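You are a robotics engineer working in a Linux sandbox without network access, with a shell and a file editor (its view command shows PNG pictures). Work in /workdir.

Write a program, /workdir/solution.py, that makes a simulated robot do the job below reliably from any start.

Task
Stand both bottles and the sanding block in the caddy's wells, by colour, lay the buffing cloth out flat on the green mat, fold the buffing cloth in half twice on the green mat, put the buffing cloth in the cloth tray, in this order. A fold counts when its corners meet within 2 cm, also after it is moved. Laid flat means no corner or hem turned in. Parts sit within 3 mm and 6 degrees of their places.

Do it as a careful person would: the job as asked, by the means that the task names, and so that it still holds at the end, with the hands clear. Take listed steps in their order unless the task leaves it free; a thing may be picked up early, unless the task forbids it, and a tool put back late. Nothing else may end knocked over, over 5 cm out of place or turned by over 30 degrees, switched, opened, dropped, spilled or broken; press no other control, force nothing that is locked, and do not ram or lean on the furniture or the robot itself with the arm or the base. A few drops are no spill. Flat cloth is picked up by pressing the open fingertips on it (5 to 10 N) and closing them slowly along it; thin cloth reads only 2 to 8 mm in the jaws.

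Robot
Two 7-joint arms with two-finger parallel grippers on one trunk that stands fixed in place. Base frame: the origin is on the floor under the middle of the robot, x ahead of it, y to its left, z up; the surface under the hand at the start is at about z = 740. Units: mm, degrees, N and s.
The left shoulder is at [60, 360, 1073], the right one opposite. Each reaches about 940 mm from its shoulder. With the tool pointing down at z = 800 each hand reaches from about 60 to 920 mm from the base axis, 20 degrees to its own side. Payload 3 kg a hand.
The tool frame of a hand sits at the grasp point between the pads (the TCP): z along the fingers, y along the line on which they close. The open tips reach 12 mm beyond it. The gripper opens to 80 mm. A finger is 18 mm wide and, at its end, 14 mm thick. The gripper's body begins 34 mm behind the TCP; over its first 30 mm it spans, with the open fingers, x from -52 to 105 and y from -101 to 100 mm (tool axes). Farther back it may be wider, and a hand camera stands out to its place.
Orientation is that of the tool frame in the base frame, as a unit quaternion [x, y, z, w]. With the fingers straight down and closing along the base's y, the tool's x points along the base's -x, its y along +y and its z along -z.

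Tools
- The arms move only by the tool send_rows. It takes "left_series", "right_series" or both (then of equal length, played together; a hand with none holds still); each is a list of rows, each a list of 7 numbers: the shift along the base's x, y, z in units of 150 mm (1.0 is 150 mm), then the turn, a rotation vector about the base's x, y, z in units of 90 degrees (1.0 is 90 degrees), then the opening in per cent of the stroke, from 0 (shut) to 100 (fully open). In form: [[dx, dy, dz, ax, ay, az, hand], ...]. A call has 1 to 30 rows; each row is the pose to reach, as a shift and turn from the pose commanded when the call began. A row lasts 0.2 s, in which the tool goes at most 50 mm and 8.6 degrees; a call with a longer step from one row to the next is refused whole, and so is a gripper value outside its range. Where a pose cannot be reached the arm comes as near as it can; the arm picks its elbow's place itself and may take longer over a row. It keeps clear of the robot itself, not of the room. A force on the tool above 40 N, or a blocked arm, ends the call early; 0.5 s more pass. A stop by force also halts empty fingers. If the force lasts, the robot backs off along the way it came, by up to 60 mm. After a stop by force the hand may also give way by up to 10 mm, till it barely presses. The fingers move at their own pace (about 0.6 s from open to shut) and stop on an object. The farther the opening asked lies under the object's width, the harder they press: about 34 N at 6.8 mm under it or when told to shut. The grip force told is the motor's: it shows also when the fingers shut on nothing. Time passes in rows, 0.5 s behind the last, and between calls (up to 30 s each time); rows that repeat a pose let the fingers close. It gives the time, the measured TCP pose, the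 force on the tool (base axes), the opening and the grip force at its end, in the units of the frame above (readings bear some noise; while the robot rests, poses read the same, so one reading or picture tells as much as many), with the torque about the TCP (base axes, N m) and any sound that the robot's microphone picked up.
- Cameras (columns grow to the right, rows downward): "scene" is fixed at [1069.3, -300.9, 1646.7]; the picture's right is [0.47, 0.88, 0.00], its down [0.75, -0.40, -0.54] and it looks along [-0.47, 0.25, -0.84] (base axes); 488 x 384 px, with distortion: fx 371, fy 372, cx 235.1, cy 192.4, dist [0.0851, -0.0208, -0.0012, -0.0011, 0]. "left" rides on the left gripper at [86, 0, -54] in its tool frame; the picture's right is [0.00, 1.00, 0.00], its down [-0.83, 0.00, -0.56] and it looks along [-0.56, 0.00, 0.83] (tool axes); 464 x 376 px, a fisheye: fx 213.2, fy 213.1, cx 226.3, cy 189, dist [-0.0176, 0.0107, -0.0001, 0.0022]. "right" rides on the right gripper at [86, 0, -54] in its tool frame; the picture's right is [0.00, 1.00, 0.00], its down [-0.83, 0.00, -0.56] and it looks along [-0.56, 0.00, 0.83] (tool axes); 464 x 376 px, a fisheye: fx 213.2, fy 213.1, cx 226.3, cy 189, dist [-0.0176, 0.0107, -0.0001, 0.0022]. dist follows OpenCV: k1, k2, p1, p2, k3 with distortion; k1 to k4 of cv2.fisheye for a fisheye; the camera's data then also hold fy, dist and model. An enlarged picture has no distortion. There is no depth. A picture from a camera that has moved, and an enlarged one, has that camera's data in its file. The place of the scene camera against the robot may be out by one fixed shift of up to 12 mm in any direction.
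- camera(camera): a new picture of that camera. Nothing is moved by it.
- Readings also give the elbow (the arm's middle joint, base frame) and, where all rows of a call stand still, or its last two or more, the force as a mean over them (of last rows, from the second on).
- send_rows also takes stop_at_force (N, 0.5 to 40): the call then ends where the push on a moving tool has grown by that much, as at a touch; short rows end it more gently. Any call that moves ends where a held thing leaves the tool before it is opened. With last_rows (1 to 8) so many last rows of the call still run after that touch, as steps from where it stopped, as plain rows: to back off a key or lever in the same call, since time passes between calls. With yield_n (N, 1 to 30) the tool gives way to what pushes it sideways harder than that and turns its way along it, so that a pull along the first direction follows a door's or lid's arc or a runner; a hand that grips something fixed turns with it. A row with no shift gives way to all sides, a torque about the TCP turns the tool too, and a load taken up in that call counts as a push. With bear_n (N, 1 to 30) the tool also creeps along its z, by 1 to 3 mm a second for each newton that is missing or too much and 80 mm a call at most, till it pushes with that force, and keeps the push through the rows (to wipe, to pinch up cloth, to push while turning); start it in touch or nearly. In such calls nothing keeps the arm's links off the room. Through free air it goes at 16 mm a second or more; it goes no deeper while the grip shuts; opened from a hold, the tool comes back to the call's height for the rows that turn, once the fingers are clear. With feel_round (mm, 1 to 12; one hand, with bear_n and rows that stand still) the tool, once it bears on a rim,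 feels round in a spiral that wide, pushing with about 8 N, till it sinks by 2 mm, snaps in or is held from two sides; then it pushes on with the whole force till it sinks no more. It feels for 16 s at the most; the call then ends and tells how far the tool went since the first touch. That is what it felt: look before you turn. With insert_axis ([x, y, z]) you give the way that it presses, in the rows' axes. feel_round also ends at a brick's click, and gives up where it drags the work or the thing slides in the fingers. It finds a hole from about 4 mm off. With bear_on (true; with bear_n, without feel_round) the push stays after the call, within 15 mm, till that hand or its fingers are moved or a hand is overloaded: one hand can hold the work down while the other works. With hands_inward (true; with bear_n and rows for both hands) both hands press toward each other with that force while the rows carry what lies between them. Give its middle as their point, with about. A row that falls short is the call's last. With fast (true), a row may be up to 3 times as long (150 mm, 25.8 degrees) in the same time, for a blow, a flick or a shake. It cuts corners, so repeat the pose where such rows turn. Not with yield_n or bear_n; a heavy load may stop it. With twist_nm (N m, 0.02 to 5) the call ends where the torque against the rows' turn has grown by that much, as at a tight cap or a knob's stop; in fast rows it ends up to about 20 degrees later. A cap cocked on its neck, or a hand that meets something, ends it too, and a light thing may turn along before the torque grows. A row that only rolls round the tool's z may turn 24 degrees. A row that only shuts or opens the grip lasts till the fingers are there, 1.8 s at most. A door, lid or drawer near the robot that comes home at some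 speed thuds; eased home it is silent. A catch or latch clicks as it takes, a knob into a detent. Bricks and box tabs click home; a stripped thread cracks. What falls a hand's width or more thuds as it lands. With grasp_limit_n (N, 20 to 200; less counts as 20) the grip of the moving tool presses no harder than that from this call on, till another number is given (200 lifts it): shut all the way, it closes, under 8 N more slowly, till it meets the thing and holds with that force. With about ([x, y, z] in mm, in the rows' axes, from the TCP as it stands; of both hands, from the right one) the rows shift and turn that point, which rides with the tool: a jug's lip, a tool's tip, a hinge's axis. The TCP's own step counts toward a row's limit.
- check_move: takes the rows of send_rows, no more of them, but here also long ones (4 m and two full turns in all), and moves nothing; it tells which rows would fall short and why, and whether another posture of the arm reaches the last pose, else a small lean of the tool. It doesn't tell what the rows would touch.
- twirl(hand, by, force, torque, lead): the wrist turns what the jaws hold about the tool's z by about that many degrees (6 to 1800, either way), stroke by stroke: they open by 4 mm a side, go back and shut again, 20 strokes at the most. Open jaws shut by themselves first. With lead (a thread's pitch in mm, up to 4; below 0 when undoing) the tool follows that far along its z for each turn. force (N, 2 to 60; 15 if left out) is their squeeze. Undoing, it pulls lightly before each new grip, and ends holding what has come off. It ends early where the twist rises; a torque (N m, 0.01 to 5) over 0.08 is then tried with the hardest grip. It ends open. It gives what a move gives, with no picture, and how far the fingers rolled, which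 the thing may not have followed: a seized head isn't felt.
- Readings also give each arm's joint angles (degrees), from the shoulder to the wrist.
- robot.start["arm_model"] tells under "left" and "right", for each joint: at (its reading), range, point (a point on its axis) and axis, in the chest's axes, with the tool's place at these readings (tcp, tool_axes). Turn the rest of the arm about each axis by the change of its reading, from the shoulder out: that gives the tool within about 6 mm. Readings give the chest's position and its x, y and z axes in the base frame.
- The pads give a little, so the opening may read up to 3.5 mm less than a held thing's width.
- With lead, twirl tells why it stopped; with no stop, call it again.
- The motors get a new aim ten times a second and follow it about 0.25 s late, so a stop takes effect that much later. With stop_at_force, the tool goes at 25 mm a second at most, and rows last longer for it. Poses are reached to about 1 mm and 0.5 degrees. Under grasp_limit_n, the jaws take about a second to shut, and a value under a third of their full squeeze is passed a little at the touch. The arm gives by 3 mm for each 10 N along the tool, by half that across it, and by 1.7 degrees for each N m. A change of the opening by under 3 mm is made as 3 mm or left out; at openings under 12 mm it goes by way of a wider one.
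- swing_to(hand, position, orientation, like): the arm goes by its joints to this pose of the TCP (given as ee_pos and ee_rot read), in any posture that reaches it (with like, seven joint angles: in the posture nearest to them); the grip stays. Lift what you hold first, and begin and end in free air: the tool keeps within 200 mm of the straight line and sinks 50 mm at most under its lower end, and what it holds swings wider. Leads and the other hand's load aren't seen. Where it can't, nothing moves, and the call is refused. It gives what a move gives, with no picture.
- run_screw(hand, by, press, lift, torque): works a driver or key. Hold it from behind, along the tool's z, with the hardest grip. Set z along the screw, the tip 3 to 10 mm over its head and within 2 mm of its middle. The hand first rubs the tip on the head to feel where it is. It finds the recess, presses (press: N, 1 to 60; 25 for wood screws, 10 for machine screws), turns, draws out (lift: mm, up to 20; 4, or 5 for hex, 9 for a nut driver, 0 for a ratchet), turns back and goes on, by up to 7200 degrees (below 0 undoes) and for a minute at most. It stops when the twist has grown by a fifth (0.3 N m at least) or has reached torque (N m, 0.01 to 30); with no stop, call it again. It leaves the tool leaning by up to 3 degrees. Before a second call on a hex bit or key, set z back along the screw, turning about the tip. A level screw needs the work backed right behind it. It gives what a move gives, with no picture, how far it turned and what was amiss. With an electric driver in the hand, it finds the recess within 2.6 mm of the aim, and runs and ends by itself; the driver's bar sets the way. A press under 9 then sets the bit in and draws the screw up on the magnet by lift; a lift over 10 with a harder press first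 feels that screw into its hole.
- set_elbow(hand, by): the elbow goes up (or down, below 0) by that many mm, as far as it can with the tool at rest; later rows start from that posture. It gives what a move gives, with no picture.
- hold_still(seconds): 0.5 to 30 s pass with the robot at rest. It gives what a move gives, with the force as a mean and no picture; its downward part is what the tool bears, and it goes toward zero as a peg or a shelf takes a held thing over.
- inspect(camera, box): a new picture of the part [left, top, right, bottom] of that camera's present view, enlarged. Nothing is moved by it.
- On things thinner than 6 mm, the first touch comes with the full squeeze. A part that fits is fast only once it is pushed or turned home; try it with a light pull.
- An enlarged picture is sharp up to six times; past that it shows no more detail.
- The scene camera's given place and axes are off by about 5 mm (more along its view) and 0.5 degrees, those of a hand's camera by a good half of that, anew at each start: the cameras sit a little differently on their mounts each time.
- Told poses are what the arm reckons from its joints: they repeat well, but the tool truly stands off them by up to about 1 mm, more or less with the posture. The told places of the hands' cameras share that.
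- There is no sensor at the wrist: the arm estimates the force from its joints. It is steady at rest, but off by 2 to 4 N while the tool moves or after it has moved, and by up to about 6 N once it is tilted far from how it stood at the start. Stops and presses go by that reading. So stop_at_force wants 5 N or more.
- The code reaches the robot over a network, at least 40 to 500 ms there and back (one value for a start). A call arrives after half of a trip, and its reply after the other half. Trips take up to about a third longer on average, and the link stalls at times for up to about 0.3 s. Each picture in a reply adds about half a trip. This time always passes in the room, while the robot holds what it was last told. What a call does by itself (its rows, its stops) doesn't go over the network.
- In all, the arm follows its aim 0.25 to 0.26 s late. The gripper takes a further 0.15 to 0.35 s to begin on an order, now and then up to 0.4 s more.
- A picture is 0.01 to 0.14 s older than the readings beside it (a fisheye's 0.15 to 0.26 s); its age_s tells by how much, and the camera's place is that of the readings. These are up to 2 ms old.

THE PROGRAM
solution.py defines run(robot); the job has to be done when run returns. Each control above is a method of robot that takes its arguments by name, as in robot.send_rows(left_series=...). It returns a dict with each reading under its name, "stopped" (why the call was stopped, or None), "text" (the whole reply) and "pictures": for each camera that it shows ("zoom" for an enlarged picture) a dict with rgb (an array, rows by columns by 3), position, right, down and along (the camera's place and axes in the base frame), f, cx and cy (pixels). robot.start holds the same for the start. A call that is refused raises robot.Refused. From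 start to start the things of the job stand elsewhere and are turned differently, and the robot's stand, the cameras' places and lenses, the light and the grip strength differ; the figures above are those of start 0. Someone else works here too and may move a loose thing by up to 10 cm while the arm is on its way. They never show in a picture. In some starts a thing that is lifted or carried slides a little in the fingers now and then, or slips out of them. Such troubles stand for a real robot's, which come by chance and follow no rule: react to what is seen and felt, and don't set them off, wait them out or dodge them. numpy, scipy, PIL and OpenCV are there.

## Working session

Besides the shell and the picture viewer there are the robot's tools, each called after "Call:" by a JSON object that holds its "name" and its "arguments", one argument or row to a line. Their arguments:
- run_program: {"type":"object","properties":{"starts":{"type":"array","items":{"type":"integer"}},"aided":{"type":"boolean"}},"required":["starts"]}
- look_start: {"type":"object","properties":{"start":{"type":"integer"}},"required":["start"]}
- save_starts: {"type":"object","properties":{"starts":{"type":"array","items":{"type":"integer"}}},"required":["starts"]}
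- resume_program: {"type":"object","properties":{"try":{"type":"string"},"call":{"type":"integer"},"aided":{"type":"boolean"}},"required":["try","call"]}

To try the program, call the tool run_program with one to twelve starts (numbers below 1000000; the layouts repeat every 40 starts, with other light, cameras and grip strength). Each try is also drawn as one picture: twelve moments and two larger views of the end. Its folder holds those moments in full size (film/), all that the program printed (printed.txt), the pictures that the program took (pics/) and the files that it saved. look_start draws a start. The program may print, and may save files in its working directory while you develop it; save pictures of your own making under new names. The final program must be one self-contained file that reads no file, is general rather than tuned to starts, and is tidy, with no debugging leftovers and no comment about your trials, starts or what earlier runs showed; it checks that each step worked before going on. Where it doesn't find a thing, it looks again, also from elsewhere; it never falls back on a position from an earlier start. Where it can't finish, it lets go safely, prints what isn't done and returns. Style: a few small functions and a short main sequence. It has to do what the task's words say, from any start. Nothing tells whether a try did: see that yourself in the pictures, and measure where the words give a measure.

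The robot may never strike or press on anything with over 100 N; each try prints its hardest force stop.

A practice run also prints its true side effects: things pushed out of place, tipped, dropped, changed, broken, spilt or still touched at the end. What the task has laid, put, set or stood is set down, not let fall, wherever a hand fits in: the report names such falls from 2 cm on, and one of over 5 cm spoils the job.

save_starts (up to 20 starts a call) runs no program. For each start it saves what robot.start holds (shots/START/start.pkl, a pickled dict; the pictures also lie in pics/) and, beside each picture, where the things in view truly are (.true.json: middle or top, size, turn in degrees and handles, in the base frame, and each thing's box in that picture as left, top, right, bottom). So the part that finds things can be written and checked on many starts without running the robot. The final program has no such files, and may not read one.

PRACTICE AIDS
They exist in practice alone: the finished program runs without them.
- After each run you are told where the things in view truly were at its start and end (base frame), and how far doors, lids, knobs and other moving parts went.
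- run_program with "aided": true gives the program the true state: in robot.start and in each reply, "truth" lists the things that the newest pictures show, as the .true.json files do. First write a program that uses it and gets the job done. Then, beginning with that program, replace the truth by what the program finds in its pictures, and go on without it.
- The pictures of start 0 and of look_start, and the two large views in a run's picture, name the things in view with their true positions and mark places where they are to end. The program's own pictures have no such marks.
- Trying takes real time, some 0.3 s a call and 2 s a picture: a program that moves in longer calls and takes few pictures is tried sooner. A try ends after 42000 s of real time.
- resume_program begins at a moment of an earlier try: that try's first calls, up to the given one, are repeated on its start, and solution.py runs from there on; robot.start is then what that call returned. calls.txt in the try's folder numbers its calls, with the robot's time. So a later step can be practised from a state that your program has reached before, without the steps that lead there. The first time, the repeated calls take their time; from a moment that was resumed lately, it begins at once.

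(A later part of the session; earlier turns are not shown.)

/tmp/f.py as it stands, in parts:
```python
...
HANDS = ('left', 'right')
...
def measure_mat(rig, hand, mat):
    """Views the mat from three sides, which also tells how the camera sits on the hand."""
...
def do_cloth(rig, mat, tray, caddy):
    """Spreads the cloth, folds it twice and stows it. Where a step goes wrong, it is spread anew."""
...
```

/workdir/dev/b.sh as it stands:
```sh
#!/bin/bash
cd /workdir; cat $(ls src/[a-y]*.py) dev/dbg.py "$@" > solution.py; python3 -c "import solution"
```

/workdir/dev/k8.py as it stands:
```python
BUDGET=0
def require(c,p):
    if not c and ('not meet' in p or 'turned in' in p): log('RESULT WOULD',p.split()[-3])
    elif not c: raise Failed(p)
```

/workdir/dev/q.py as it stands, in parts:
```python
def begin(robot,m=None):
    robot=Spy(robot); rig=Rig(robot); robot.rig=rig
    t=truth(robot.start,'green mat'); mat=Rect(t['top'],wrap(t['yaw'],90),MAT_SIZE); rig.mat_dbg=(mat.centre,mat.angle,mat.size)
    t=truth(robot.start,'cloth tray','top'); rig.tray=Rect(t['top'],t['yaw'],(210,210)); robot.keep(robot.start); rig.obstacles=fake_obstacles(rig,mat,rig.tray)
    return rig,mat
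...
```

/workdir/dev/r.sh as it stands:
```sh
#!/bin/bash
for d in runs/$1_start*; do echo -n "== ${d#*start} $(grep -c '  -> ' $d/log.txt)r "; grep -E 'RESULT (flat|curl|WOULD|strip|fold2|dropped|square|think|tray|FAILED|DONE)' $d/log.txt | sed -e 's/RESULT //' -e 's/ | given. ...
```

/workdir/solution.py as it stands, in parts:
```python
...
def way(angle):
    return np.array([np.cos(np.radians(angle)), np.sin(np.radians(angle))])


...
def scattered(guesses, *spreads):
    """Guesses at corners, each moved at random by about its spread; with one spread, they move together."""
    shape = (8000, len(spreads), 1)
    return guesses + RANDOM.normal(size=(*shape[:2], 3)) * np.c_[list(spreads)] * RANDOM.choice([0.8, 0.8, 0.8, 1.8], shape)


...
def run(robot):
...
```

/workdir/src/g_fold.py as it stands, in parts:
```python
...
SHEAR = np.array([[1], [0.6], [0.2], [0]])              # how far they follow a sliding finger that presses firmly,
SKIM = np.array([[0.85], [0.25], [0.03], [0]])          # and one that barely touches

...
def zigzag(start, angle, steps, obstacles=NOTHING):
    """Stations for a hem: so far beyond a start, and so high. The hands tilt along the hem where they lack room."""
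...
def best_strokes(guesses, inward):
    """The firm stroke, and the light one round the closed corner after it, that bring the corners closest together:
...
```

Call:
{"name": "run_program", "arguments": {
  "starts": [90,126,128,129,136,121,124,132,135,123,125,131],
  "aided": true
}}

```text
start 90: the program crashed; ended at 39 s after 20 calls; force stops 0; side effects: sealant bottle is still touched; picture: runs/193_start90/film.png
truly, at the start (base frame, mm): polish bottle middle [723.0, -358.0, 790.0], turned -23.0 degrees; sealant bottle middle [512.0, -224.0, 786.0], turned -68.0 degrees; sanding block middle [518.0, -330.0, 763.0], turned 68.0 degrees; buffing cloth middle [532.0, 72.0, 763.0], its own corners [[583.0, 62.0, 743.0], [606.0, 138.0, 762.0], [506.0, 39.0, 754.0], [528.0, -27.0, 746.0]], 21% lying open; green mat top [627.0, 96.0, 742.0], turned 87.0 degrees; cloth tray top [695.0, 418.0, 744.0], turned 85.0 degrees; wiring chart middle [290.0, -675.0, 930.0], turned 87.0 degrees; breakout box middle [445.0, -685.0, 786.0], turned 87.0 degrees; left lamp cluster middle [441.0, -890.0, 804.0], turned 87.0 degrees; green plug middle [556.0, -616.0, 746.0], turned 87.0 degrees; right lamp cluster middle [466.0, -481.0, 804.0], turned 87.0 degrees; blue plug middle [559.0, -566.0, 746.0], turned 87.0 degrees; blue plug middle [562.0, -517.0, 746.0], turned 87.0 degrees; cloth tray middle [695.0, 418.0, 752.0], turned 85.0 degrees; red plug middle [565.0, -467.0, 746.0], turned 87.0 degrees; blue test lead middle [679.0, -549.0, 742.0]
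truly, at the end (base frame, mm): polish bottle middle [723.0, -358.0, 790.0], turned -23.0 degrees; sealant bottle middle [511.0, -224.0, 786.0], turned -68.0 degrees; sanding block middle [518.0, -330.0, 763.0], turned 68.0 degrees; buffing cloth middle [532.0, 72.0, 763.0], its own corners [[583.0, 62.0, 743.0], [606.0, 138.0, 762.0], [506.0, 39.0, 754.0], [528.0, -27.0, 746.0]], 21% lying open; green mat top [627.0, 96.0, 742.0], turned 87.0 degrees; cloth tray top [695.0, 418.0, 744.0], turned 85.0 degrees; polishing caddy middle [680.0, -178.0, 754.0], turned 177.0 degrees; red plug middle [568.0, -417.0, 746.0], turned 87.0 degrees; red plug middle [565.0, -467.0, 746.0], turned 87.0 degrees; right lamp cluster middle [466.0, -481.0, 804.0], turned 87.0 degrees; red test lead middle [685.0, -449.0, 742.0]; blue plug middle [562.0, -517.0, 746.0], turned 87.0 degrees; blue plug middle [559.0, -566.0, 746.0], turned 87.0 degrees; blue test lead middle [679.0, -549.0, 742.0]; green plug middle [556.0, -616.0, 746.0], turned 87.0 degrees
Traceback (most recent call last):
  File "solution.py", line 2028, in run
    rig.obstacles = caddy = fill_caddy(rig, mat, tray)
                            ~~~~~~~~~~^^^^^^^^^^^^^^^^
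  File "solution.py", line 920, in fill_caddy
    part.upset |= not seat_part(rig, hand, part, take, give, side * mat.axes[1], obstacles)
                      ~~~~~~~~~^^^^^^^^^^^^^^^^^^^^^^^^^^^^^^^^^^^^^^^^^^^^^^^^^^^^^^^^^^^^
  File "solution.py", line 831, in seat_part
    path = min((carry_way(radius, start, give, vias, obstacles) for vias in
  File "solution.py", line 831, in <genexpr>
    path = min((carry_way(radius, start, give, vias, obstacles) for vias in
                ~~~~~~~~~^^^^^^^^^^^^^^^^^^^^^^^^^^^^^^^^^^^^^^
  File "solution.py", line 788, in carry_way
    lifts = [headroom(q, radius, obstacles) for q in path]
             ~~~~~~~~^^^^^^^^^^^^^^^^^^^^^^
  File "solution.py", line 775, in headroom
    while lift < 130 and clearance(changed(q, z=q[2] + lift, gap=q[6] - PLAY), obstacles) < 9:
          ^^^^^^^^^^
ValueError: The truth value of an array with more than one element is ambiguous. Use a.any() or a.all()

start 126: the program crashed; ended at 53 s after 28 calls; force stops 0; side effects: sanding block is still touched; picture: runs/193_start126/film.png
truly, at the start (base frame, mm): polish bottle middle [523.0, 111.0, 790.0], turned 143.0 degrees; sealant bottle middle [874.0, 12.0, 786.0], turned 113.0 degrees; sanding block middle [604.0, 213.0, 763.0], turned -174.0 degrees; buffing cloth middle [796.0, -281.0, 759.0], its own corners [[747.0, -244.0, 743.0], [695.0, -300.0, 768.0], [840.0, -295.0, 743.0], [838.0, -186.0, 743.0]], 27% lying open; green mat top [748.0, -235.0, 742.0], turned -104.0 degrees; cloth tray top [692.0, -598.0, 744.0], turned -119.0 degrees; polishing caddy middle [744.0, 44.0, 754.0], turned -14.0 degrees; cloth tray middle [692.0, -598.0, 752.0], turned -119.0 degrees; red test lead middle [787.0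, 311.0, 742.0]; red plug middle [897.0, 259.0, 746.0], turned -104.0 degrees; blue test lead middle [811.0, 408.0, 742.0]; red plug middle [908.0, 307.0, 746.0], turned -104.0 degrees
truly, at the end (base frame, mm): polish bottle middle [523.0, 111.0, 790.0], turned 143.0 degrees; sealant bottle middle [874.0, 12.0, 786.0], turned 113.0 degrees; sanding block middle [604.0, 213.0, 763.0], turned -175.0 degrees; buffing cloth middle [796.0, -281.0, 759.0], its own corners [[747.0, -244.0, 743.0], [695.0, -300.0, 768.0], [840.0, -295.0, 743.0], [838.0, -186.0, 743.0]], 27% lying open; green mat top [748.0, -235.0, 742.0], turned -104.0 degrees; cloth tray top [692.0, -598.0, 744.0], turned -119.0 degrees; red test lead middle [787.0, 311.0, 742.0]; polishing caddy middle [744.0, 44.0, 754.0], turned -14.0 degrees; blue test lead middle [811.0, 408.0, 742.0]; red plug middle [897.0, 259.0, 746.0], turned -104.0 degrees; red plug middle [908.0, 307.0, 746.0], turned -104.0 degrees; blue plug middle [920.0, 356.0, 746.0], turned -104.0 degrees; blue plug middle [932.0, 404.0, 746.0], turned -104.0 degrees; green plug middle [944.0, 453.0, 746.0], turned -104.0 degrees; right lamp cluster middle [1008.0, 304.0, 804.0], turned -104.0 degrees
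Traceback (most recent call last):
  File "solution.py", line 2028, in run
    rig.obstacles = caddy = fill_caddy(rig, mat, tray)
                            ~~~~~~~~~~^^^^^^^^^^^^^^^^
  File "solution.py", line 920, in fill_caddy
    part.upset |= not seat_part(rig, hand, part, take, give, side * mat.axes[1], obstacles)
                      ~~~~~~~~~^^^^^^^^^^^^^^^^^^^^^^^^^^^^^^^^^^^^^^^^^^^^^^^^^^^^^^^^^^^^
  File "solution.py", line 831, in seat_part
    path = min((carry_way(radius, start, give, vias, obstacles) for vias in
  File "solution.py", line 831, in <genexpr>
    path = min((carry_way(radius, start, give, vias, obstacles) for vias in
                ~~~~~~~~~^^^^^^^^^^^^^^^^^^^^^^^^^^^^^^^^^^^^^^
  File "solution.py", line 788, in carry_way
    lifts = [headroom(q, radius, obstacles) for q in path]
             ~~~~~~~~^^^^^^^^^^^^^^^^^^^^^^
  File "solution.py", line 775, in headroom
    while lift < 130 and clearance(changed(q, z=q[2] + lift, gap=q[6] - PLAY), obstacles) < 9:
          ^^^^^^^^^^
ValueError: The truth value of an array with more than one element is ambiguous. Use a.any() or a.all()

start 128: the program crashed; ended at 39 s after 20 calls; force stops 0; side effects: sanding block is still touched; picture: runs/193_start128/film.png
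truly, at the start (base frame, mm): polish bottle middle [382.0, 305.0, 790.0], turned 10.0 degrees; sealant bottle middle [747.0, 486.0, 786.0], turned 31.0 degrees; sanding block middle [571.0, 453.0, 763.0], turned -23.0 degrees; buffing cloth middle [795.0, 211.0, 761.0], its own corners [[737.0, 230.0, 743.0], [708.0, 159.0, 754.0], [852.0, 227.0, 746.0], [837.0, 322.0, 754.0]], 24% lying open; green mat top [728.0, 127.0, 742.0], turned -80.0 degrees; cloth tray top [667.0, -244.0, 744.0], turned -74.0 degrees; polishing caddy middle [614.0, 381.0, 754.0], turned 10.0 degrees; red test lead middle [548.0, 644.0, 742.0]; red plug middle [670.0, 639.0, 746.0], turned -80.0 degrees; red plug middle [661.0, 688.0, 746.0], turned -80.0 degrees
truly, at the end (base frame, mm): polish bottle middle [382.0, 305.0, 790.0], turned 10.0 degrees; sealant bottle middle [747.0, 486.0, 786.0], turned 31.0 degrees; sanding block middle [570.0, 453.0, 763.0], turned -23.0 degrees; buffing cloth middle [795.0, 211.0, 761.0], its own corners [[737.0, 230.0, 743.0], [708.0, 159.0, 754.0], [852.0, 227.0, 746.0], [837.0, 322.0, 754.0]], 24% lying open; green mat top [728.0, 127.0, 742.0], turned -80.0 degrees; cloth tray top [667.0, -244.0, 744.0], turned -74.0 degrees; polishing caddy middle [614.0, 381.0, 754.0], turned 10.0 degrees; red test lead middle [548.0, 644.0, 742.0]; red plug middle [670.0, 639.0, 746.0], turned -80.0 degrees; red plug middle [661.0, 688.0, 746.0], turned -80.0 degrees; blue test lead middle [531.0, 743.0, 742.0]; blue plug middle [653.0, 738.0, 746.0], turned -80.0 degrees; right lamp cluster middle [754.0, 724.0, 804.0], turned -80.0 degrees; blue plug middle [644.0, 787.0, 746.0], turned -80.0 degrees; green plug middle [636.0, 836.0, 746.0], turned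 -80.0 degrees
Traceback (most recent call last):
  File "solution.py", line 2028, in run
    rig.obstacles = caddy = fill_caddy(rig, mat, tray)
                            ~~~~~~~~~~^^^^^^^^^^^^^^^^
  File "solution.py", line 920, in fill_caddy
    part.upset |= not seat_part(rig, hand, part, take, give, side * mat.axes[1], obstacles)
                      ~~~~~~~~~^^^^^^^^^^^^^^^^^^^^^^^^^^^^^^^^^^^^^^^^^^^^^^^^^^^^^^^^^^^^
  File "solution.py", line 831, in seat_part
    path = min((carry_way(radius, start, give, vias, obstacles) for vias in
  File "solution.py", line 831, in <genexpr>
    path = min((carry_way(radius, start, give, vias, obstacles) for vias in
                ~~~~~~~~~^^^^^^^^^^^^^^^^^^^^^^^^^^^^^^^^^^^^^^
  File "solution.py", line 788, in carry_way
    lifts = [headroom(q, radius, obstacles) for q in path]
             ~~~~~~~~^^^^^^^^^^^^^^^^^^^^^^
  File "solution.py", line 775, in headroom
    while lift < 130 and clearance(changed(q, z=q[2] + lift, gap=q[6] - PLAY), obstacles) < 9:
          ^^^^^^^^^^
ValueError: The truth value of an array with more than one element is ambiguous. Use a.any() or a.all()

start 129: the program crashed; ended at 40 s after 20 calls; force stops 0; side effects: polish bottle is still touched; picture: runs/193_start129/film.png
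truly, at the start (base frame, mm): polish bottle middle [442.0, 392.0, 790.0], turned 20.0 degrees; sealant bottle middle [742.0, 475.0, 786.0], turned -79.0 degrees; sanding block middle [531.0, 466.0, 763.0], turned 99.0 degrees; buffing cloth middle [697.0, 166.0, 764.0], its own corners [[642.0, 178.0, 743.0], [634.0, 95.0, 753.0], [737.0, 210.0, 743.0], [690.0, 285.0, 751.0]], 21% lying open; green mat top [695.0, 104.0, 742.0], turned -82.0 degrees; cloth tray top [690.0, -249.0, 744.0], turned -79.0 degrees; cloth tray middle [690.0, -249.0, 752.0], turned -79.0 degrees; blue test lead middle [515.0, 725.0, 742.0]; red test lead middle [529.0, 626.0, 742.0]
truly, at the end (base frame, mm): polish bottle middle [441.0, 391.0, 790.0], turned 20.0 degrees; sealant bottle middle [742.0, 475.0, 786.0], turned -79.0 degrees; sanding block middle [531.0, 466.0, 763.0], turned 99.0 degrees; buffing cloth middle [697.0, 166.0, 764.0], its own corners [[642.0, 178.0, 743.0], [634.0, 95.0, 753.0], [737.0, 210.0, 743.0], [690.0, 285.0, 751.0]], 21% lying open; green mat top [695.0, 104.0, 742.0], turned -82.0 degrees; cloth tray top [690.0, -249.0, 744.0], turned -79.0 degrees; polishing caddy middle [587.0, 362.0, 754.0], turned 8.0 degrees; red test lead middle [529.0, 626.0, 742.0]; red plug middle [650.0, 618.0, 746.0], turned -82.0 degrees; blue test lead middle [515.0, 725.0, 742.0]; red plug middle [643.0, 667.0, 746.0], turned -82.0 degrees; blue plug middle [636.0, 717.0, 746.0], turned -82.0 degrees; blue plug middle [629.0, 766.0, 746.0], turned -82.0 degrees; right lamp cluster middle [737.0, 701.0, 804.0], turned -82.0 degrees
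Traceback (most recent call last):
  File "solution.py", line 2028, in run
    rig.obstacles = caddy = fill_caddy(rig, mat, tray)
                            ~~~~~~~~~~^^^^^^^^^^^^^^^^
  File "solution.py", line 920, in fill_caddy
    part.upset |= not seat_part(rig, hand, part, take, give, side * mat.axes[1], obstacles)
                      ~~~~~~~~~^^^^^^^^^^^^^^^^^^^^^^^^^^^^^^^^^^^^^^^^^^^^^^^^^^^^^^^^^^^^
  File "solution.py", line 831, in seat_part
    path = min((carry_way(radius, start, give, vias, obstacles) for vias in
  File "solution.py", line 831, in <genexpr>
    path = min((carry_way(radius, start, give, vias, obstacles) for vias in
                ~~~~~~~~~^^^^^^^^^^^^^^^^^^^^^^^^^^^^^^^^^^^^^^
  File "solution.py", line 788, in carry_way
    lifts = [headroom(q, radius, obstacles) for q in path]
             ~~~~~~~~^^^^^^^^^^^^^^^^^^^^^^
  File "solution.py", line 775, in headroom
    while lift < 130 and clearance(changed(q, z=q[2] + lift, gap=q[6] - PLAY), obstacles) < 9:
          ^^^^^^^^^^
ValueError: The truth value of an array with more than one element is ambiguous. Use a.any() or a.all()

start 136: the program crashed; ended at 37 s after 20 calls; force stops 0; side effects: sanding block is still touched; picture: runs/193_start136/film.png
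truly, at the start (base frame, mm): polish bottle middle [577.0, 442.0, 790.0], turned 43.0 degrees; sealant bottle middle [776.0, 553.0, 786.0], turned -138.0 degrees; sanding block middle [706.0, 540.0, 763.0], turned -161.0 degrees; buffing cloth middle [726.0, 51.0, 761.0], its own corners [[687.0, 90.0, 743.0], [637.0, 21.0, 757.0], [748.0, 90.0, 748.0], [761.0, 142.0, 745.0]], 20% lying open; green mat top [739.0, 107.0, 742.0], turned -79.0 degrees; cloth tray top [715.0, -262.0, 744.0], turned -65.0 degrees; polishing caddy middle [620.0, 359.0, 754.0], turned 11.0 degrees; red test lead middle [549.0, 621.0, 742.0]; cloth tray middle [715.0, -262.0, 752.0], turned -65.0 degrees; red plug middle [670.0, 618.0, 746.0], turned -79.0 degrees
truly, at the end (base frame, mm): polish bottle middle [577.0, 442.0, 790.0], turned 43.0 degrees; sealant bottle middle [776.0, 553.0, 786.0], turned -138.0 degrees; sanding block middle [706.0, 540.0, 763.0], turned -161.0 degrees; buffing cloth middle [726.0, 51.0, 761.0], its own corners [[687.0, 90.0, 743.0], [637.0, 21.0, 757.0], [748.0, 90.0, 748.0], [761.0, 142.0, 745.0]], 20% lying open; green mat top [739.0, 107.0, 742.0], turned -79.0 degrees; cloth tray top [715.0, -262.0, 744.0], turned -65.0 degrees; red plug middle [670.0, 618.0, 746.0], turned -79.0 degrees; red plug middle [661.0, 668.0, 746.0], turned -79.0 degrees; right lamp cluster middle [753.0, 706.0, 804.0], turned -79.0 degrees; red test lead middle [549.0, 621.0, 742.0]; blue plug middle [651.0, 717.0, 746.0], turned -79.0 degrees; polishing caddy middle [620.0, 359.0, 754.0], turned 11.0 degrees; blue plug middle [642.0, 766.0, 746.0], turned -79.0 degrees; blue test lead middle [530.0, 719.0, 742.0]; green plug middle [632.0, 815.0, 746.0], turned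 -79.0 degrees; breakout box middle [723.0, 909.0, 786.0], turned -79.0 degrees
Traceback (most recent call last):
  File "solution.py", line 2028, in run
    rig.obstacles = caddy = fill_caddy(rig, mat, tray)
                            ~~~~~~~~~~^^^^^^^^^^^^^^^^
  File "solution.py", line 920, in fill_caddy
    part.upset |= not seat_part(rig, hand, part, take, give, side * mat.axes[1], obstacles)
                      ~~~~~~~~~^^^^^^^^^^^^^^^^^^^^^^^^^^^^^^^^^^^^^^^^^^^^^^^^^^^^^^^^^^^^
  File "solution.py", line 831, in seat_part
    path = min((carry_way(radius, start, give, vias, obstacles) for vias in
  File "solution.py", line 831, in <genexpr>
    path = min((carry_way(radius, start, give, vias, obstacles) for vias in
                ~~~~~~~~~^^^^^^^^^^^^^^^^^^^^^^^^^^^^^^^^^^^^^^
  File "solution.py", line 788, in carry_way
    lifts = [headroom(q, radius, obstacles) for q in path]
             ~~~~~~~~^^^^^^^^^^^^^^^^^^^^^^
  File "solution.py", line 775, in headroom
    while lift < 130 and clearance(changed(q, z=q[2] + lift, gap=q[6] - PLAY), obstacles) < 9:
          ^^^^^^^^^^
ValueError: The truth value of an array with more than one element is ambiguous. Use a.any() or a.all()

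start 121: the program crashed; ended at 42 s after 20 calls; force stops 0; side effects: sanding block is still touched; picture: runs/193_start121/film.png
truly, at the start (base frame, mm): polish bottle middle [469.0, 362.0, 790.0], turned 165.0 degrees; sealant bottle middle [713.0, 391.0, 786.0], turned 54.0 degrees; sanding block middle [623.0, 385.0, 763.0], turned 14.0 degrees; buffing cloth middle [671.0, 64.0, 763.0], its own corners [[608.0, 93.0, 746.0], [598.0, 2.0, 760.0], [724.0, 95.0, 743.0], [688.0, 166.0, 743.0]], 23% lying open; green mat top [676.0, 40.0, 742.0], turned -90.0 degrees; cloth tray top [654.0, -304.0, 744.0], turned -99.0 degrees; cloth tray middle [654.0, -304.0, 752.0], turned -99.0 degrees; blue test lead middle [590.0, 681.0, 742.0]; red test lead middle [590.0, 581.0, 742.0]
truly, at the end (base frame, mm): polish bottle middle [469.0, 362.0, 790.0], turned 165.0 degrees; sealant bottle middle [713.0, 391.0, 786.0], turned 54.0 degrees; sanding block middle [623.0, 385.0, 763.0], turned 14.0 degrees; buffing cloth middle [671.0, 64.0, 763.0], its own corners [[608.0, 93.0, 746.0], [598.0, 2.0, 760.0], [724.0, 95.0, 743.0], [688.0, 166.0, 743.0]], 23% lying open; green mat top [676.0, 40.0, 742.0], turned -90.0 degrees; cloth tray top [654.0, -304.0, 744.0], turned -99.0 degrees; polishing caddy middle [608.0, 310.0, 754.0], turned 0.0 degrees; red plug middle [708.0, 554.0, 746.0], turned -90.0 degrees; red test lead middle [590.0, 581.0, 742.0]; red plug middle [709.0, 605.0, 746.0], turned -90.0 degrees; blue plug middle [709.0, 654.0, 746.0], turned -90.0 degrees; blue test lead middle [590.0, 681.0, 742.0]; right lamp cluster middle [807.0, 624.0, 804.0], turned -90.0 degrees; blue plug middle [709.0, 705.0, 746.0], turned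 -90.0 degrees; green plug middle [710.0, 755.0, 746.0], turned -90.0 degrees
Traceback (most recent call last):
  File "solution.py", line 2028, in run
    rig.obstacles = caddy = fill_caddy(rig, mat, tray)
                            ~~~~~~~~~~^^^^^^^^^^^^^^^^
  File "solution.py", line 920, in fill_caddy
    part.upset |= not seat_part(rig, hand, part, take, give, side * mat.axes[1], obstacles)
                      ~~~~~~~~~^^^^^^^^^^^^^^^^^^^^^^^^^^^^^^^^^^^^^^^^^^^^^^^^^^^^^^^^^^^^
  File "solution.py", line 831, in seat_part
    path = min((carry_way(radius, start, give, vias, obstacles) for vias in
  File "solution.py", line 831, in <genexpr>
    path = min((carry_way(radius, start, give, vias, obstacles) for vias in
                ~~~~~~~~~^^^^^^^^^^^^^^^^^^^^^^^^^^^^^^^^^^^^^^
  File "solution.py", line 788, in carry_way
    lifts = [headroom(q, radius, obstacles) for q in path]
             ~~~~~~~~^^^^^^^^^^^^^^^^^^^^^^
  File "solution.py", line 775, in headroom
    while lift < 130 and clearance(changed(q, z=q[2] + lift, gap=q[6] - PLAY), obstacles) < 9:
          ^^^^^^^^^^
ValueError: The truth value of an array with more than one element is ambiguous. Use a.any() or a.all()

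start 124: the program crashed; ended at 40 s after 19 calls; force stops 0; side effects: sealant bottle is still touched; picture: runs/193_start124/film.png
truly, at the start (base frame, mm): polish bottle middle [500.0, 271.0, 790.0], turned -180.0 degrees; sealant bottle middle [717.0, 332.0, 786.0], turned 171.0 degrees; sanding block middle [834.0, 325.0, 763.0], turned 152.0 degrees; buffing cloth middle [665.0, 28.0, 765.0], its own corners [[630.0, 94.0, 743.0], [582.0, 19.0, 763.0], [744.0, 19.0, 743.0], [751.0, 83.0, 754.0]], 23% lying open; green mat top [695.0, -17.0, 742.0], turned -94.0 degrees; cloth tray top [596.0, -376.0, 744.0], turned -103.0 degrees; polishing caddy middle [645.0, 258.0, 754.0], turned -4.0 degrees; cloth tray middle [596.0, -376.0, 752.0], turned -103.0 degrees; red test lead middle [644.0, 529.0, 742.0]; red plug middle [760.0, 495.0, 746.0], turned -94.0 degrees
truly, at the end (base frame, mm): polish bottle middle [500.0, 271.0, 790.0], turned -180.0 degrees; sealant bottle middle [717.0, 332.0, 786.0], turned 170.0 degrees; sanding block middle [834.0, 325.0, 763.0], turned 152.0 degrees; buffing cloth middle [665.0, 28.0, 765.0], its own corners [[630.0, 94.0, 743.0], [582.0, 19.0, 763.0], [744.0, 19.0, 743.0], [751.0, 83.0, 754.0]], 23% lying open; green mat top [695.0, -17.0, 742.0], turned -94.0 degrees; cloth tray top [596.0, -376.0, 744.0], turned -103.0 degrees; polishing caddy middle [645.0, 258.0, 754.0], turned -4.0 degrees; red plug middle [760.0, 495.0, 746.0], turned -94.0 degrees; red test lead middle [644.0, 529.0, 742.0]; red plug middle [764.0, 545.0, 746.0], turned -94.0 degrees; right lamp cluster middle [863.0, 558.0, 804.0], turned -94.0 degrees; blue plug middle [767.0, 595.0, 746.0], turned -94.0 degrees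; blue test lead middle [651.0, 629.0, 742.0]; green plug middle [775.0, 694.0, 746.0], turned -94.0 degrees
Traceback (most recent call last):
  File "solution.py", line 2028, in run
    rig.obstacles = caddy = fill_caddy(rig, mat, tray)
                            ~~~~~~~~~~^^^^^^^^^^^^^^^^
  File "solution.py", line 920, in fill_caddy
    part.upset |= not seat_part(rig, hand, part, take, give, side * mat.axes[1], obstacles)
                      ~~~~~~~~~^^^^^^^^^^^^^^^^^^^^^^^^^^^^^^^^^^^^^^^^^^^^^^^^^^^^^^^^^^^^
  File "solution.py", line 831, in seat_part
    path = min((carry_way(radius, start, give, vias, obstacles) for vias in
  File "solution.py", line 831, in <genexpr>
    path = min((carry_way(radius, start, give, vias, obstacles) for vias in
                ~~~~~~~~~^^^^^^^^^^^^^^^^^^^^^^^^^^^^^^^^^^^^^^
  File "solution.py", line 788, in carry_way
    lifts = [headroom(q, radius, obstacles) for q in path]
             ~~~~~~~~^^^^^^^^^^^^^^^^^^^^^^
  File "solution.py", line 775, in headroom
    while lift < 130 and clearance(changed(q, z=q[2] + lift, gap=q[6] - PLAY), obstacles) < 9:
          ^^^^^^^^^^
ValueError: The truth value of an array with more than one element is ambiguous. Use a.any() or a.all()

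start 132: the program crashed; ended at 44 s after 19 calls; force stops 0; side effects: sanding block is still touched; picture: runs/193_start132/film.png
truly, at the start (base frame, mm): polish bottle middle [434.0, 390.0, 790.0], turned -80.0 degrees; sealant bottle middle [597.0, 360.0, 786.0], turned -23.0 degrees; sanding block middle [666.0, 415.0, 763.0], turned 30.0 degrees; buffing cloth middle [685.0, 35.0, 764.0], its own corners [[624.0, 109.0, 743.0], [599.0, 32.0, 760.0], [769.0, 46.0, 743.0], [734.0, 107.0, 764.0]], 22% lying open; green mat top [680.0, 2.0, 742.0], turned -88.0 degrees; cloth tray top [650.0, -344.0, 744.0], turned -91.0 degrees; polishing caddy middle [600.0, 270.0, 754.0], turned 2.0 degrees; red test lead middle [570.0, 539.0, 742.0]; red plug middle [690.0, 518.0, 746.0], turned -88.0 degrees; red plug middle [688.0, 568.0, 746.0], turned -88.0 degrees; right lamp cluster middle [785.0, 591.0, 804.0], turned -88.0 degrees; blue test lead middle [567.0, 639.0, 742.0]; blue plug middle [686.0, 618.0, 746.0], turned -88.0 degrees; cloth tray middle [650.0, -344.0, 752.0], turned -91.0 degrees; blue plug middle [685.0, 668.0, 746.0], turned -88.0 degrees; green plug middle [683.0, 718.0, 746.0], turned -88.0 degrees
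truly, at the end (base frame, mm): polish bottle middle [434.0, 390.0, 790.0], turned -80.0 degrees; sealant bottle middle [597.0, 360.0, 786.0], turned -23.0 degrees; sanding block middle [667.0, 414.0, 763.0], turned 30.0 degrees; buffing cloth middle [685.0, 35.0, 764.0], its own corners [[624.0, 109.0, 743.0], [599.0, 32.0, 760.0], [769.0, 46.0, 743.0], [734.0, 107.0, 764.0]], 22% lying open; green mat top [680.0, 2.0, 742.0], turned -88.0 degrees; cloth tray top [650.0, -344.0, 744.0], turned -91.0 degrees; red plug middle [690.0, 518.0, 746.0], turned -88.0 degrees; red plug middle [688.0, 568.0, 746.0], turned -88.0 degrees; polishing caddy middle [600.0, 270.0, 754.0], turned 2.0 degrees; red test lead middle [570.0, 539.0, 742.0]; right lamp cluster middle [785.0, 591.0, 804.0], turned -88.0 degrees; blue test lead middle [567.0, 639.0, 742.0]; blue plug middle [685.0, 668.0, 746.0], turned -88.0 degrees; breakout box middle [787.0, 797.0, 786.0], turned -88.0 degrees
Traceback (most recent call last):
  File "solution.py", line 2028, in run
    rig.obstacles = caddy = fill_caddy(rig, mat, tray)
                            ~~~~~~~~~~^^^^^^^^^^^^^^^^
  File "solution.py", line 920, in fill_caddy
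    part.upset |= not seat_part(rig, hand, part, take, give, side * mat.axes[1], obstacles)
                      ~~~~~~~~~^^^^^^^^^^^^^^^^^^^^^^^^^^^^^^^^^^^^^^^^^^^^^^^^^^^^^^^^^^^^
  File "solution.py", line 831, in seat_part
    path = min((carry_way(radius, start, give, vias, obstacles) for vias in
  File "solution.py", line 831, in <genexpr>
    path = min((carry_way(radius, start, give, vias, obstacles) for vias in
                ~~~~~~~~~^^^^^^^^^^^^^^^^^^^^^^^^^^^^^^^^^^^^^^
  File "solution.py", line 788, in carry_way
    lifts = [headroom(q, radius, obstacles) for q in path]
             ~~~~~~~~^^^^^^^^^^^^^^^^^^^^^^
  File "solution.py", line 775, in headroom
    while lift < 130 and clearance(changed(q, z=q[2] + lift, gap=q[6] - PLAY), obstacles) < 9:
          ^^^^^^^^^^
ValueError: The truth value of an array with more than one element is ambiguous. Use a.any() or a.all()

start 135: the program crashed; ended at 39 s after 19 calls; force stops 0; side effects: polish bottle is still touched; picture: runs/193_start135/film.png
truly, at the start (base frame, mm): polish bottle middle [963.0, -306.0, 790.0], turned 12.0 degrees; sealant bottle middle [618.0, -353.0, 786.0], turned -155.0 degrees; sanding block middle [696.0, -257.0, 763.0], turned -53.0 degrees; buffing cloth middle [751.0, 13.0, 763.0], its own corners [[817.0, -12.0, 743.0], [830.0, 69.0, 770.0], [699.0, -29.0, 749.0], [746.0, -82.0, 745.0]], 22% lying open; green mat top [724.0, 32.0, 742.0], turned 98.0 degrees; cloth tray top [680.0, 388.0, 744.0], turned 114.0 degrees; wiring chart middle [545.0, -790.0, 930.0], turned 98.0 degrees; right lamp cluster middle [679.0, -565.0, 804.0], turned 98.0 degrees; breakout box middle [699.0, -769.0, 786.0], turned 98.0 degrees; cloth tray middle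 [680.0, 388.0, 752.0], turned 114.0 degrees
truly, at the end (base frame, mm): polish bottle middle [963.0, -307.0, 790.0], turned 12.0 degrees; sealant bottle middle [618.0, -353.0, 786.0], turned -155.0 degrees; sanding block middle [696.0, -257.0, 763.0], turned -53.0 degrees; buffing cloth middle [751.0, 13.0, 763.0], its own corners [[817.0, -12.0, 743.0], [830.0, 69.0, 770.0], [699.0, -29.0, 749.0], [746.0, -82.0, 745.0]], 22% lying open; green mat top [724.0, 32.0, 742.0], turned 98.0 degrees; cloth tray top [680.0, 388.0, 744.0], turned 114.0 degrees; polishing caddy middle [830.0, -226.0, 754.0], turned -172.0 degrees; red test lead middle [888.0, -491.0, 742.0]; red plug middle [767.0, -482.0, 746.0], turned 98.0 degrees; blue test lead middle [902.0, -590.0, 742.0]; red plug middle [774.0, -531.0, 746.0], turned 98.0 degrees; blue plug middle [781.0, -581.0, 746.0], turned 98.0 degrees; blue plug middle [787.0, -631.0, 746.0], turned 98.0 degrees; right lamp cluster middle [679.0, -565.0, 804.0], turned 98.0 degrees; green plug middle [794.0, -680.0, 746.0], turned 98.0 degrees
Traceback (most recent call last):
  File "solution.py", line 2028, in run
    rig.obstacles = caddy = fill_caddy(rig, mat, tray)
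                            ~~~~~~~~~~^^^^^^^^^^^^^^^^
  File "solution.py", line 920, in fill_caddy
    part.upset |= not seat_part(rig, hand, part, take, give, side * mat.axes[1], obstacles)
                      ~~~~~~~~~^^^^^^^^^^^^^^^^^^^^^^^^^^^^^^^^^^^^^^^^^^^^^^^^^^^^^^^^^^^^
  File "solution.py", line 831, in seat_part
    path = min((carry_way(radius, start, give, vias, obstacles) for vias in
  File "solution.py", line 831, in <genexpr>
    path = min((carry_way(radius, start, give, vias, obstacles) for vias in
                ~~~~~~~~~^^^^^^^^^^^^^^^^^^^^^^^^^^^^^^^^^^^^^^
  File "solution.py", line 788, in carry_way
    lifts = [headroom(q, radius, obstacles) for q in path]
             ~~~~~~~~^^^^^^^^^^^^^^^^^^^^^^
  File "solution.py", line 775, in headroom
    while lift < 130 and clearance(changed(q, z=q[2] + lift, gap=q[6] - PLAY), obstacles) < 9:
          ^^^^^^^^^^
ValueError: The truth value of an array with more than one element is ambiguous. Use a.any() or a.all()

start 123: the program crashed; ended at 39 s after 19 calls; force stops 0; side effects: sealant bottle is still touched; picture: runs/193_start123/film.png
truly, at the start (base frame, mm): polish bottle middle [803.0, -377.0, 790.0], turned 156.0 degrees; sealant bottle middle [525.0, -371.0, 786.0], turned -92.0 degrees; sanding block middle [627.0, -382.0, 763.0], turned -106.0 degrees; buffing cloth middle [662.0, -13.0, 762.0], its own corners [[716.0, -37.0, 743.0], [752.0, 25.0, 758.0], [599.0, -42.0, 743.0], [603.0, -103.0, 747.0]], 23% lying open; green mat top [650.0, -18.0, 742.0], turned 93.0 degrees; cloth tray top [747.0, 351.0, 744.0], turned 92.0 degrees; wiring chart middle [407.0, -824.0, 930.0], turned 93.0 degrees; right lamp cluster middle [559.0, -609.0, 804.0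], turned 93.0 degrees; breakout box middle [562.0, -815.0, 786.0], turned 93.0 degrees; cloth tray middle [747.0, 351.0, 752.0], turned 92.0 degrees
truly, at the end (base frame, mm): polish bottle middle [803.0, -377.0, 790.0], turned 156.0 degrees; sealant bottle middle [525.0, -371.0, 786.0], turned -92.0 degrees; sanding block middle [627.0, -382.0, 763.0], turned -106.0 degrees; buffing cloth middle [662.0, -13.0, 762.0], its own corners [[716.0, -37.0, 743.0], [752.0, 25.0, 758.0], [599.0, -42.0, 743.0], [603.0, -103.0, 747.0]], 23% lying open; green mat top [650.0, -18.0, 742.0], turned 93.0 degrees; cloth tray top [747.0, 351.0, 744.0], turned 92.0 degrees; red plug middle [653.0, -534.0, 746.0], turned 93.0 degrees; polishing caddy middle [736.0, -283.0, 754.0], turned -177.0 degrees; right lamp cluster middle [559.0, -609.0, 804.0], turned 93.0 degrees; red plug middle [656.0, -584.0, 746.0], turned 93.0 degrees; blue plug middle [659.0, -634.0, 746.0], turned 93.0 degrees; red test lead middle [773.0, -552.0, 742.0]; blue plug middle [662.0, -683.0, 746.0], turned 93.0 degrees; blue test lead middle [779.0, -652.0, 742.0]; green plug middle [665.0, -733.0, 746.0], turned 93.0 degrees
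Traceback (most recent call last):
  File "solution.py", line 2028, in run
    rig.obstacles = caddy = fill_caddy(rig, mat, tray)
                            ~~~~~~~~~~^^^^^^^^^^^^^^^^
  File "solution.py", line 920, in fill_caddy
    part.upset |= not seat_part(rig, hand, part, take, give, side * mat.axes[1], obstacles)
                      ~~~~~~~~~^^^^^^^^^^^^^^^^^^^^^^^^^^^^^^^^^^^^^^^^^^^^^^^^^^^^^^^^^^^^
  File "solution.py", line 831, in seat_part
    path = min((carry_way(radius, start, give, vias, obstacles) for vias in
  File "solution.py", line 831, in <genexpr>
    path = min((carry_way(radius, start, give, vias, obstacles) for vias in
                ~~~~~~~~~^^^^^^^^^^^^^^^^^^^^^^^^^^^^^^^^^^^^^^
  File "solution.py", line 788, in carry_way
    lifts = [headroom(q, radius, obstacles) for q in path]
             ~~~~~~~~^^^^^^^^^^^^^^^^^^^^^^
  File "solution.py", line 775, in headroom
    while lift < 130 and clearance(changed(q, z=q[2] + lift, gap=q[6] - PLAY), obstacles) < 9:
          ^^^^^^^^^^
ValueError: The truth value of an array with more than one element is ambiguous. Use a.any() or a.all()

start 125: the program crashed; ended at 39 s after 20 calls; force stops 0; side effects: sanding block is still touched; picture: runs/193_start125/film.png
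truly, at the start (base frame, mm): polish bottle middle [763.0, -383.0, 790.0], turned -50.0 degrees; sealant bottle middle [537.0, -292.0, 786.0], turned -34.0 degrees; sanding block middle [659.0, -336.0, 763.0], turned -30.0 degrees; buffing cloth middle [646.0, 117.0, 762.0], its own corners [[696.0, 48.0, 743.0], [738.0, 115.0, 757.0], [568.0, 120.0, 743.0], [608.0, 59.0, 754.0]], 24% lying open; green mat top [686.0, 50.0, 742.0], turned 86.0 degrees; cloth tray top [773.0, 383.0, 744.0], turned 80.0 degrees; right lamp cluster middle [518.0, -525.0, 804.0], turned 86.0 degrees; red plug middle [621.0, -462.0, 746.0], turned 86.0 degrees; polishing caddy middle [736.0, -225.0, 754.0], turned 176.0 degrees; red plug middle [617.0, -512.0, 746.0], turned 86.0 degrees
truly, at the end (base frame, mm): polish bottle middle [763.0, -383.0, 790.0], turned -50.0 degrees; sealant bottle middle [537.0, -292.0, 786.0], turned -34.0 degrees; sanding block middle [659.0, -336.0, 763.0], turned -30.0 degrees; buffing cloth middle [646.0, 117.0, 762.0], its own corners [[696.0, 48.0, 743.0], [738.0, 115.0, 757.0], [568.0, 120.0, 743.0], [608.0, 59.0, 754.0]], 24% lying open; green mat top [686.0, 50.0, 742.0], turned 86.0 degrees; cloth tray top [773.0, 383.0, 744.0], turned 80.0 degrees; red plug middle [621.0, -462.0, 746.0], turned 86.0 degrees; polishing caddy middle [736.0, -225.0, 754.0], turned 176.0 degrees; red test lead middle [737.0, -496.0, 742.0]; red plug middle [617.0, -512.0, 746.0], turned 86.0 degrees; blue plug middle [613.0, -562.0, 746.0], turned 86.0 degrees; right lamp cluster middle [518.0, -525.0, 804.0], turned 86.0 degrees; blue test lead middle [730.0, -595.0, 742.0]; blue plug middle [610.0, -611.0, 746.0], turned 86.0 degrees; green plug middle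 [606.0, -661.0, 746.0], turned 86.0 degrees; breakout box middle [494.0, -728.0, 786.0], turned 86.0 degrees
Traceback (most recent call last):
  File "solution.py", line 2028, in run
    rig.obstacles = caddy = fill_caddy(rig, mat, tray)
                            ~~~~~~~~~~^^^^^^^^^^^^^^^^
  File "solution.py", line 920, in fill_caddy
    part.upset |= not seat_part(rig, hand, part, take, give, side * mat.axes[1], obstacles)
                      ~~~~~~~~~^^^^^^^^^^^^^^^^^^^^^^^^^^^^^^^^^^^^^^^^^^^^^^^^^^^^^^^^^^^^
  File "solution.py", line 831, in seat_part
    path = min((carry_way(radius, start, give, vias, obstacles) for vias in
  File "solution.py", line 831, in <genexpr>
    path = min((carry_way(radius, start, give, vias, obstacles) for vias in
                ~~~~~~~~~^^^^^^^^^^^^^^^^^^^^^^^^^^^^^^^^^^^^^^
  File "solution.py", line 788, in carry_way
    lifts = [headroom(q, radius, obstacles) for q in path]
             ~~~~~~~~^^^^^^^^^^^^^^^^^^^^^^
  File "solution.py", line 775, in headroom
    while lift < 130 and clearance(changed(q, z=q[2] + lift, gap=q[6] - PLAY), obstacles) < 9:
          ^^^^^^^^^^
ValueError: The truth value of an array with more than one element is ambiguous. Use a.any() or a.all()

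start 131: the program crashed; ended at 75 s after 32 calls; force stops 0; side effects: sanding block is still touched; picture: runs/193_start131/film.png
truly, at the start (base frame, mm): polish bottle middle [938.0, -283.0, 790.0], turned -44.0 degrees; sealant bottle middle [469.0, -95.0, 786.0], turned 95.0 degrees; sanding block middle [856.0, -231.0, 763.0], turned -79.0 degrees; buffing cloth middle [661.0, 138.0, 764.0], its own corners [[701.0, 86.0, 743.0], [754.0, 137.0, 759.0], [579.0, 119.0, 743.0], [617.0, 55.0, 746.0]], 23% lying open; green mat top [698.0, 151.0, 742.0], turned 88.0 degrees; cloth tray top [759.0, 525.0, 744.0], turned 113.0 degrees; wiring chart middle [382.0, -629.0, 930.0], turned 88.0 degrees; breakout box middle [537.0, -634.0, 786.0], turned 88.0 degrees; left lamp cluster middle [539.0, -840.0, 804.0], turned 88.0 degrees; green plug middle [646.0, -563.0, 746.0], turned 88.0 degrees; right lamp cluster middle [552.0, -430.0, 804.0], turned 88.0 degrees; blue plug middle [648.0, -513.0, 746.0], turned 88.0 degrees; blue plug middle [649.0, -463.0, 746.0], turned 88.0 degrees; red plug middle [651.0, -413.0, 746.0], turned 88.0 degrees; blue test lead middle [767.0, -492.0, 742.0]
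truly, at the end (base frame, mm): polish bottle middle [938.0, -283.0, 790.0], turned -44.0 degrees; sealant bottle middle [469.0, -95.0, 786.0], turned 95.0 degrees; sanding block middle [780.0, -206.0, 763.0], turned -75.0 degrees; buffing cloth middle [661.0, 138.0, 764.0], its own corners [[701.0, 86.0, 743.0], [754.0, 137.0, 759.0], [579.0, 119.0, 743.0], [617.0, 55.0, 746.0]], 23% lying open; cloth tray top [759.0, 525.0, 744.0], turned 113.0 degrees; polishing caddy middle [759.0, -121.0, 754.0], turned 178.0 degrees; red test lead middle [771.0, -392.0, 742.0]; red plug middle [653.0, -363.0, 746.0], turned 88.0 degrees; red plug middle [651.0, -413.0, 746.0], turned 88.0 degrees; blue test lead middle [767.0, -492.0, 742.0]; blue plug middle [649.0, -463.0, 746.0], turned 88.0 degrees; right lamp cluster middle [552.0, -430.0, 804.0], turned 88.0 degrees; blue plug middle [648.0, -513.0, 746.0], turned 88.0 degrees; green plug middle [646.0, -563.0, 746.0], turned 88.0 degrees
Traceback (most recent call last):
  File "solution.py", line 2028, in run
    rig.obstacles = caddy = fill_caddy(rig, mat, tray)
                            ~~~~~~~~~~^^^^^^^^^^^^^^^^
  File "solution.py", line 920, in fill_caddy
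    part.upset |= not seat_part(rig, hand, part, take, give, side * mat.axes[1], obstacles)
                      ~~~~~~~~~^^^^^^^^^^^^^^^^^^^^^^^^^^^^^^^^^^^^^^^^^^^^^^^^^^^^^^^^^^^^
  File "solution.py", line 831, in seat_part
    path = min((carry_way(radius, start, give, vias, obstacles) for vias in
  File "solution.py", line 831, in <genexpr>
    path = min((carry_way(radius, start, give, vias, obstacles) for vias in
                ~~~~~~~~~^^^^^^^^^^^^^^^^^^^^^^^^^^^^^^^^^^^^^^
  File "solution.py", line 788, in carry_way
    lifts = [headroom(q, radius, obstacles) for q in path]
             ~~~~~~~~^^^^^^^^^^^^^^^^^^^^^^
  File "solution.py", line 775, in headroom
    while lift < 130 and clearance(changed(q, z=q[2] + lift, gap=q[6] - PLAY), obstacles) < 9:
          ^^^^^^^^^^
ValueError: The truth value of an array with more than one element is ambiguous. Use a.any() or a.all()
```

```bash
cd /workdir; dev/r.sh 193 | sed 's/WOULD //g'
```

```text
== 121 0r 
== 123 0r 
== 124 0r 
== 125 0r 
== 126 0r 
== 128 0r 
== 129 0r 
== 131 0r 
== 132 0r 
== 135 0r 
== 136 0r 
== 90 0r 
```

```bash
cd /workdir && cat > dev/dup.py <<'E'
import ast,glob,collections,sys
N=collections.Counter()
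for f in sorted(glob.glob('src/*.py')):
    for n in ast.parse(open(f).read()).body:
        if isinstance(n,(ast.FunctionDef,ast.ClassDef)): N[n.name]+=1
        elif isinstance(n,ast.Assign):
            for t in n.targets:
                for x in ast.walk(t):
                    if isinstance(x,ast.Name): N[x.id]+=1
d=[k for k,v in N.items() if v>1]
if d: print('DUPLICATE',d); open('solution.py','w').write('def run(robot): pass\n')
E
echo 'python3 dev/dup.py' >> dev/b.sh; python3 dev/dup.py; grep -n SKIM src/c*.py | head -2; sed -i 's/SKIM = /BRUSH = /; s/SKIM/BRUSH/g; s/\[0.03\], \[0\]\])          #/[0.03], [0]])         #/' src/g_fold.py; dev/b.sh dev/q.py dev/k8.py
cat > /tmp/a.py <<'E'
import time,solution as S,numpy as np
g=S.scattered(np.array([[0,0,12],[14,-17,3],[-3,-2,4],[0,0,0.]]),0,3,2,1); t=time.time(); print(S.best_strokes(g[:150],-S.way(45)),time.time()-t)
print(len(S.zigzag(np.array([500,0.]),90,[(33,22)],np.array([[533,230,820.]]))))
E
python3 - < /tmp/a.py
```

```text
DUPLICATE ['SKIM']
src/c2_parts.py:6:SKIM, SLIDE = 10.0, 21.0        # room under a carried part: over the bench, and over things, as it may slide in the fingers
src/c2_parts.py:82:    lift = max([SKIM, *(under - BENCH + SLIDE)])
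(np.float64(19.742556931970505), array([-20.,  20.,   0.]), array([ 21.21320344, -21.21320344,   0.        ])) 0.30132436752319336
1
```

```bash
cd /workdir && cat > dev/o1.py <<'E'
def run(robot):
    rig,mat=begin(robot); tray=rig.tray; caddy=rig.obstacles
    for hand in HANDS: mat=measure_mat(rig,hand,mat)
    try: do_cloth(rig,mat,tray,caddy)
    except Failed as e: pass
E
dev/b.sh dev/q.py dev/k8.py dev/o1.py
```

```text
(no output)
```

Call:
{"name": "resume_program", "arguments": {
  "try": "156_start0",
  "call": 161,
  "aided": true
}}

```text
start 0: the program ran to its end; ended at 895 s after 247 calls; force stops 1, the hardest at 47 N; side effects: none; picture: runs/194_start0/film.png
truly, at the start (base frame, mm): polish bottle middle [852.0, -316.0, 790.0], turned -155.0 degrees; sealant bottle middle [525.0, -319.0, 786.0], turned 58.0 degrees; sanding block middle [676.0, -437.0, 763.0], turned -91.0 degrees; buffing cloth middle [568.0, 45.0, 763.0], its own corners [[608.0, -19.0, 743.0], [663.0, 52.0, 767.0], [519.0, 28.0, 743.0], [504.0, -41.0, 753.0]], 22% lying open; green mat top [609.0, -15.0, 742.0], turned 90.0 degrees; cloth tray top [691.0, 353.0, 744.0], turned 73.0 degrees; polishing caddy middle [680.0, -285.0, 754.0], turned -180.0 degrees; red plug middle [583.0, -530.0, 746.0], turned 90.0 degrees; right lamp cluster middle [485.0, -601.0, 804.0], turned 90.0 degrees; red plug middle [583.0, -580.0, 746.0], turned 90.0 degrees; red test lead middle [702.0, -555.0, 742.0]; cloth tray middle [691.0, 353.0, 752.0], turned 73.0 degrees; blue plug middle [583.0, -630.0, 746.0], turned 90.0 degrees; blue plug middle [583.0, -680.0, 746.0], turned 90.0 degrees
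truly, at the end (base frame, mm): polish bottle middle [742.0, -285.0, 798.0], turned -51.0 degrees; sealant bottle middle [684.0, -285.0, 794.0], turned 30.0 degrees; sanding block middle [623.0, -286.0, 771.0], turned 1.0 degrees; buffing cloth middle [700.0, 364.0, 750.0], its own corners [[613.0, 311.0, 751.0], [615.0, 320.0, 750.0], [614.0, 319.0, 746.0], [611.0, 321.0, 754.0]], 25% lying open; green mat top [609.0, -15.0, 742.0], turned 90.0 degrees; cloth tray top [691.0, 353.0, 744.0], turned 73.0 degrees; cloth tray middle [691.0, 353.0, 752.0], turned 73.0 degrees; right lamp cluster middle [485.0, -601.0, 804.0], turned 90.0 degrees
```

```bash
cd /workdir; dev/r.sh 194 | sed 's/WOULD //g'
```

```text
== 0 0r F0.98;B 3,-11,9;A 7,5,-4 eb9;B 6,-1,11;A 10,7,-5 eb9;f 2.7 2.5 30;SQ 1,0,7 3,2,9 -10,3,15 =13/18~18 n89;sweep;SQ 1,1,5 3,1,7 -6,6,10 =10/13~12;T -4,-2,5 -3,-2,6 -16,2,12 =16/20~21 n92;T -1,-1,4 8,-1,5 -1,3,8 =10/11~11;DONE (10, 11);
```

```bash
cd /workdir && dev/b.sh dev/q.py dev/k8.py
```

```text
(no output)
```

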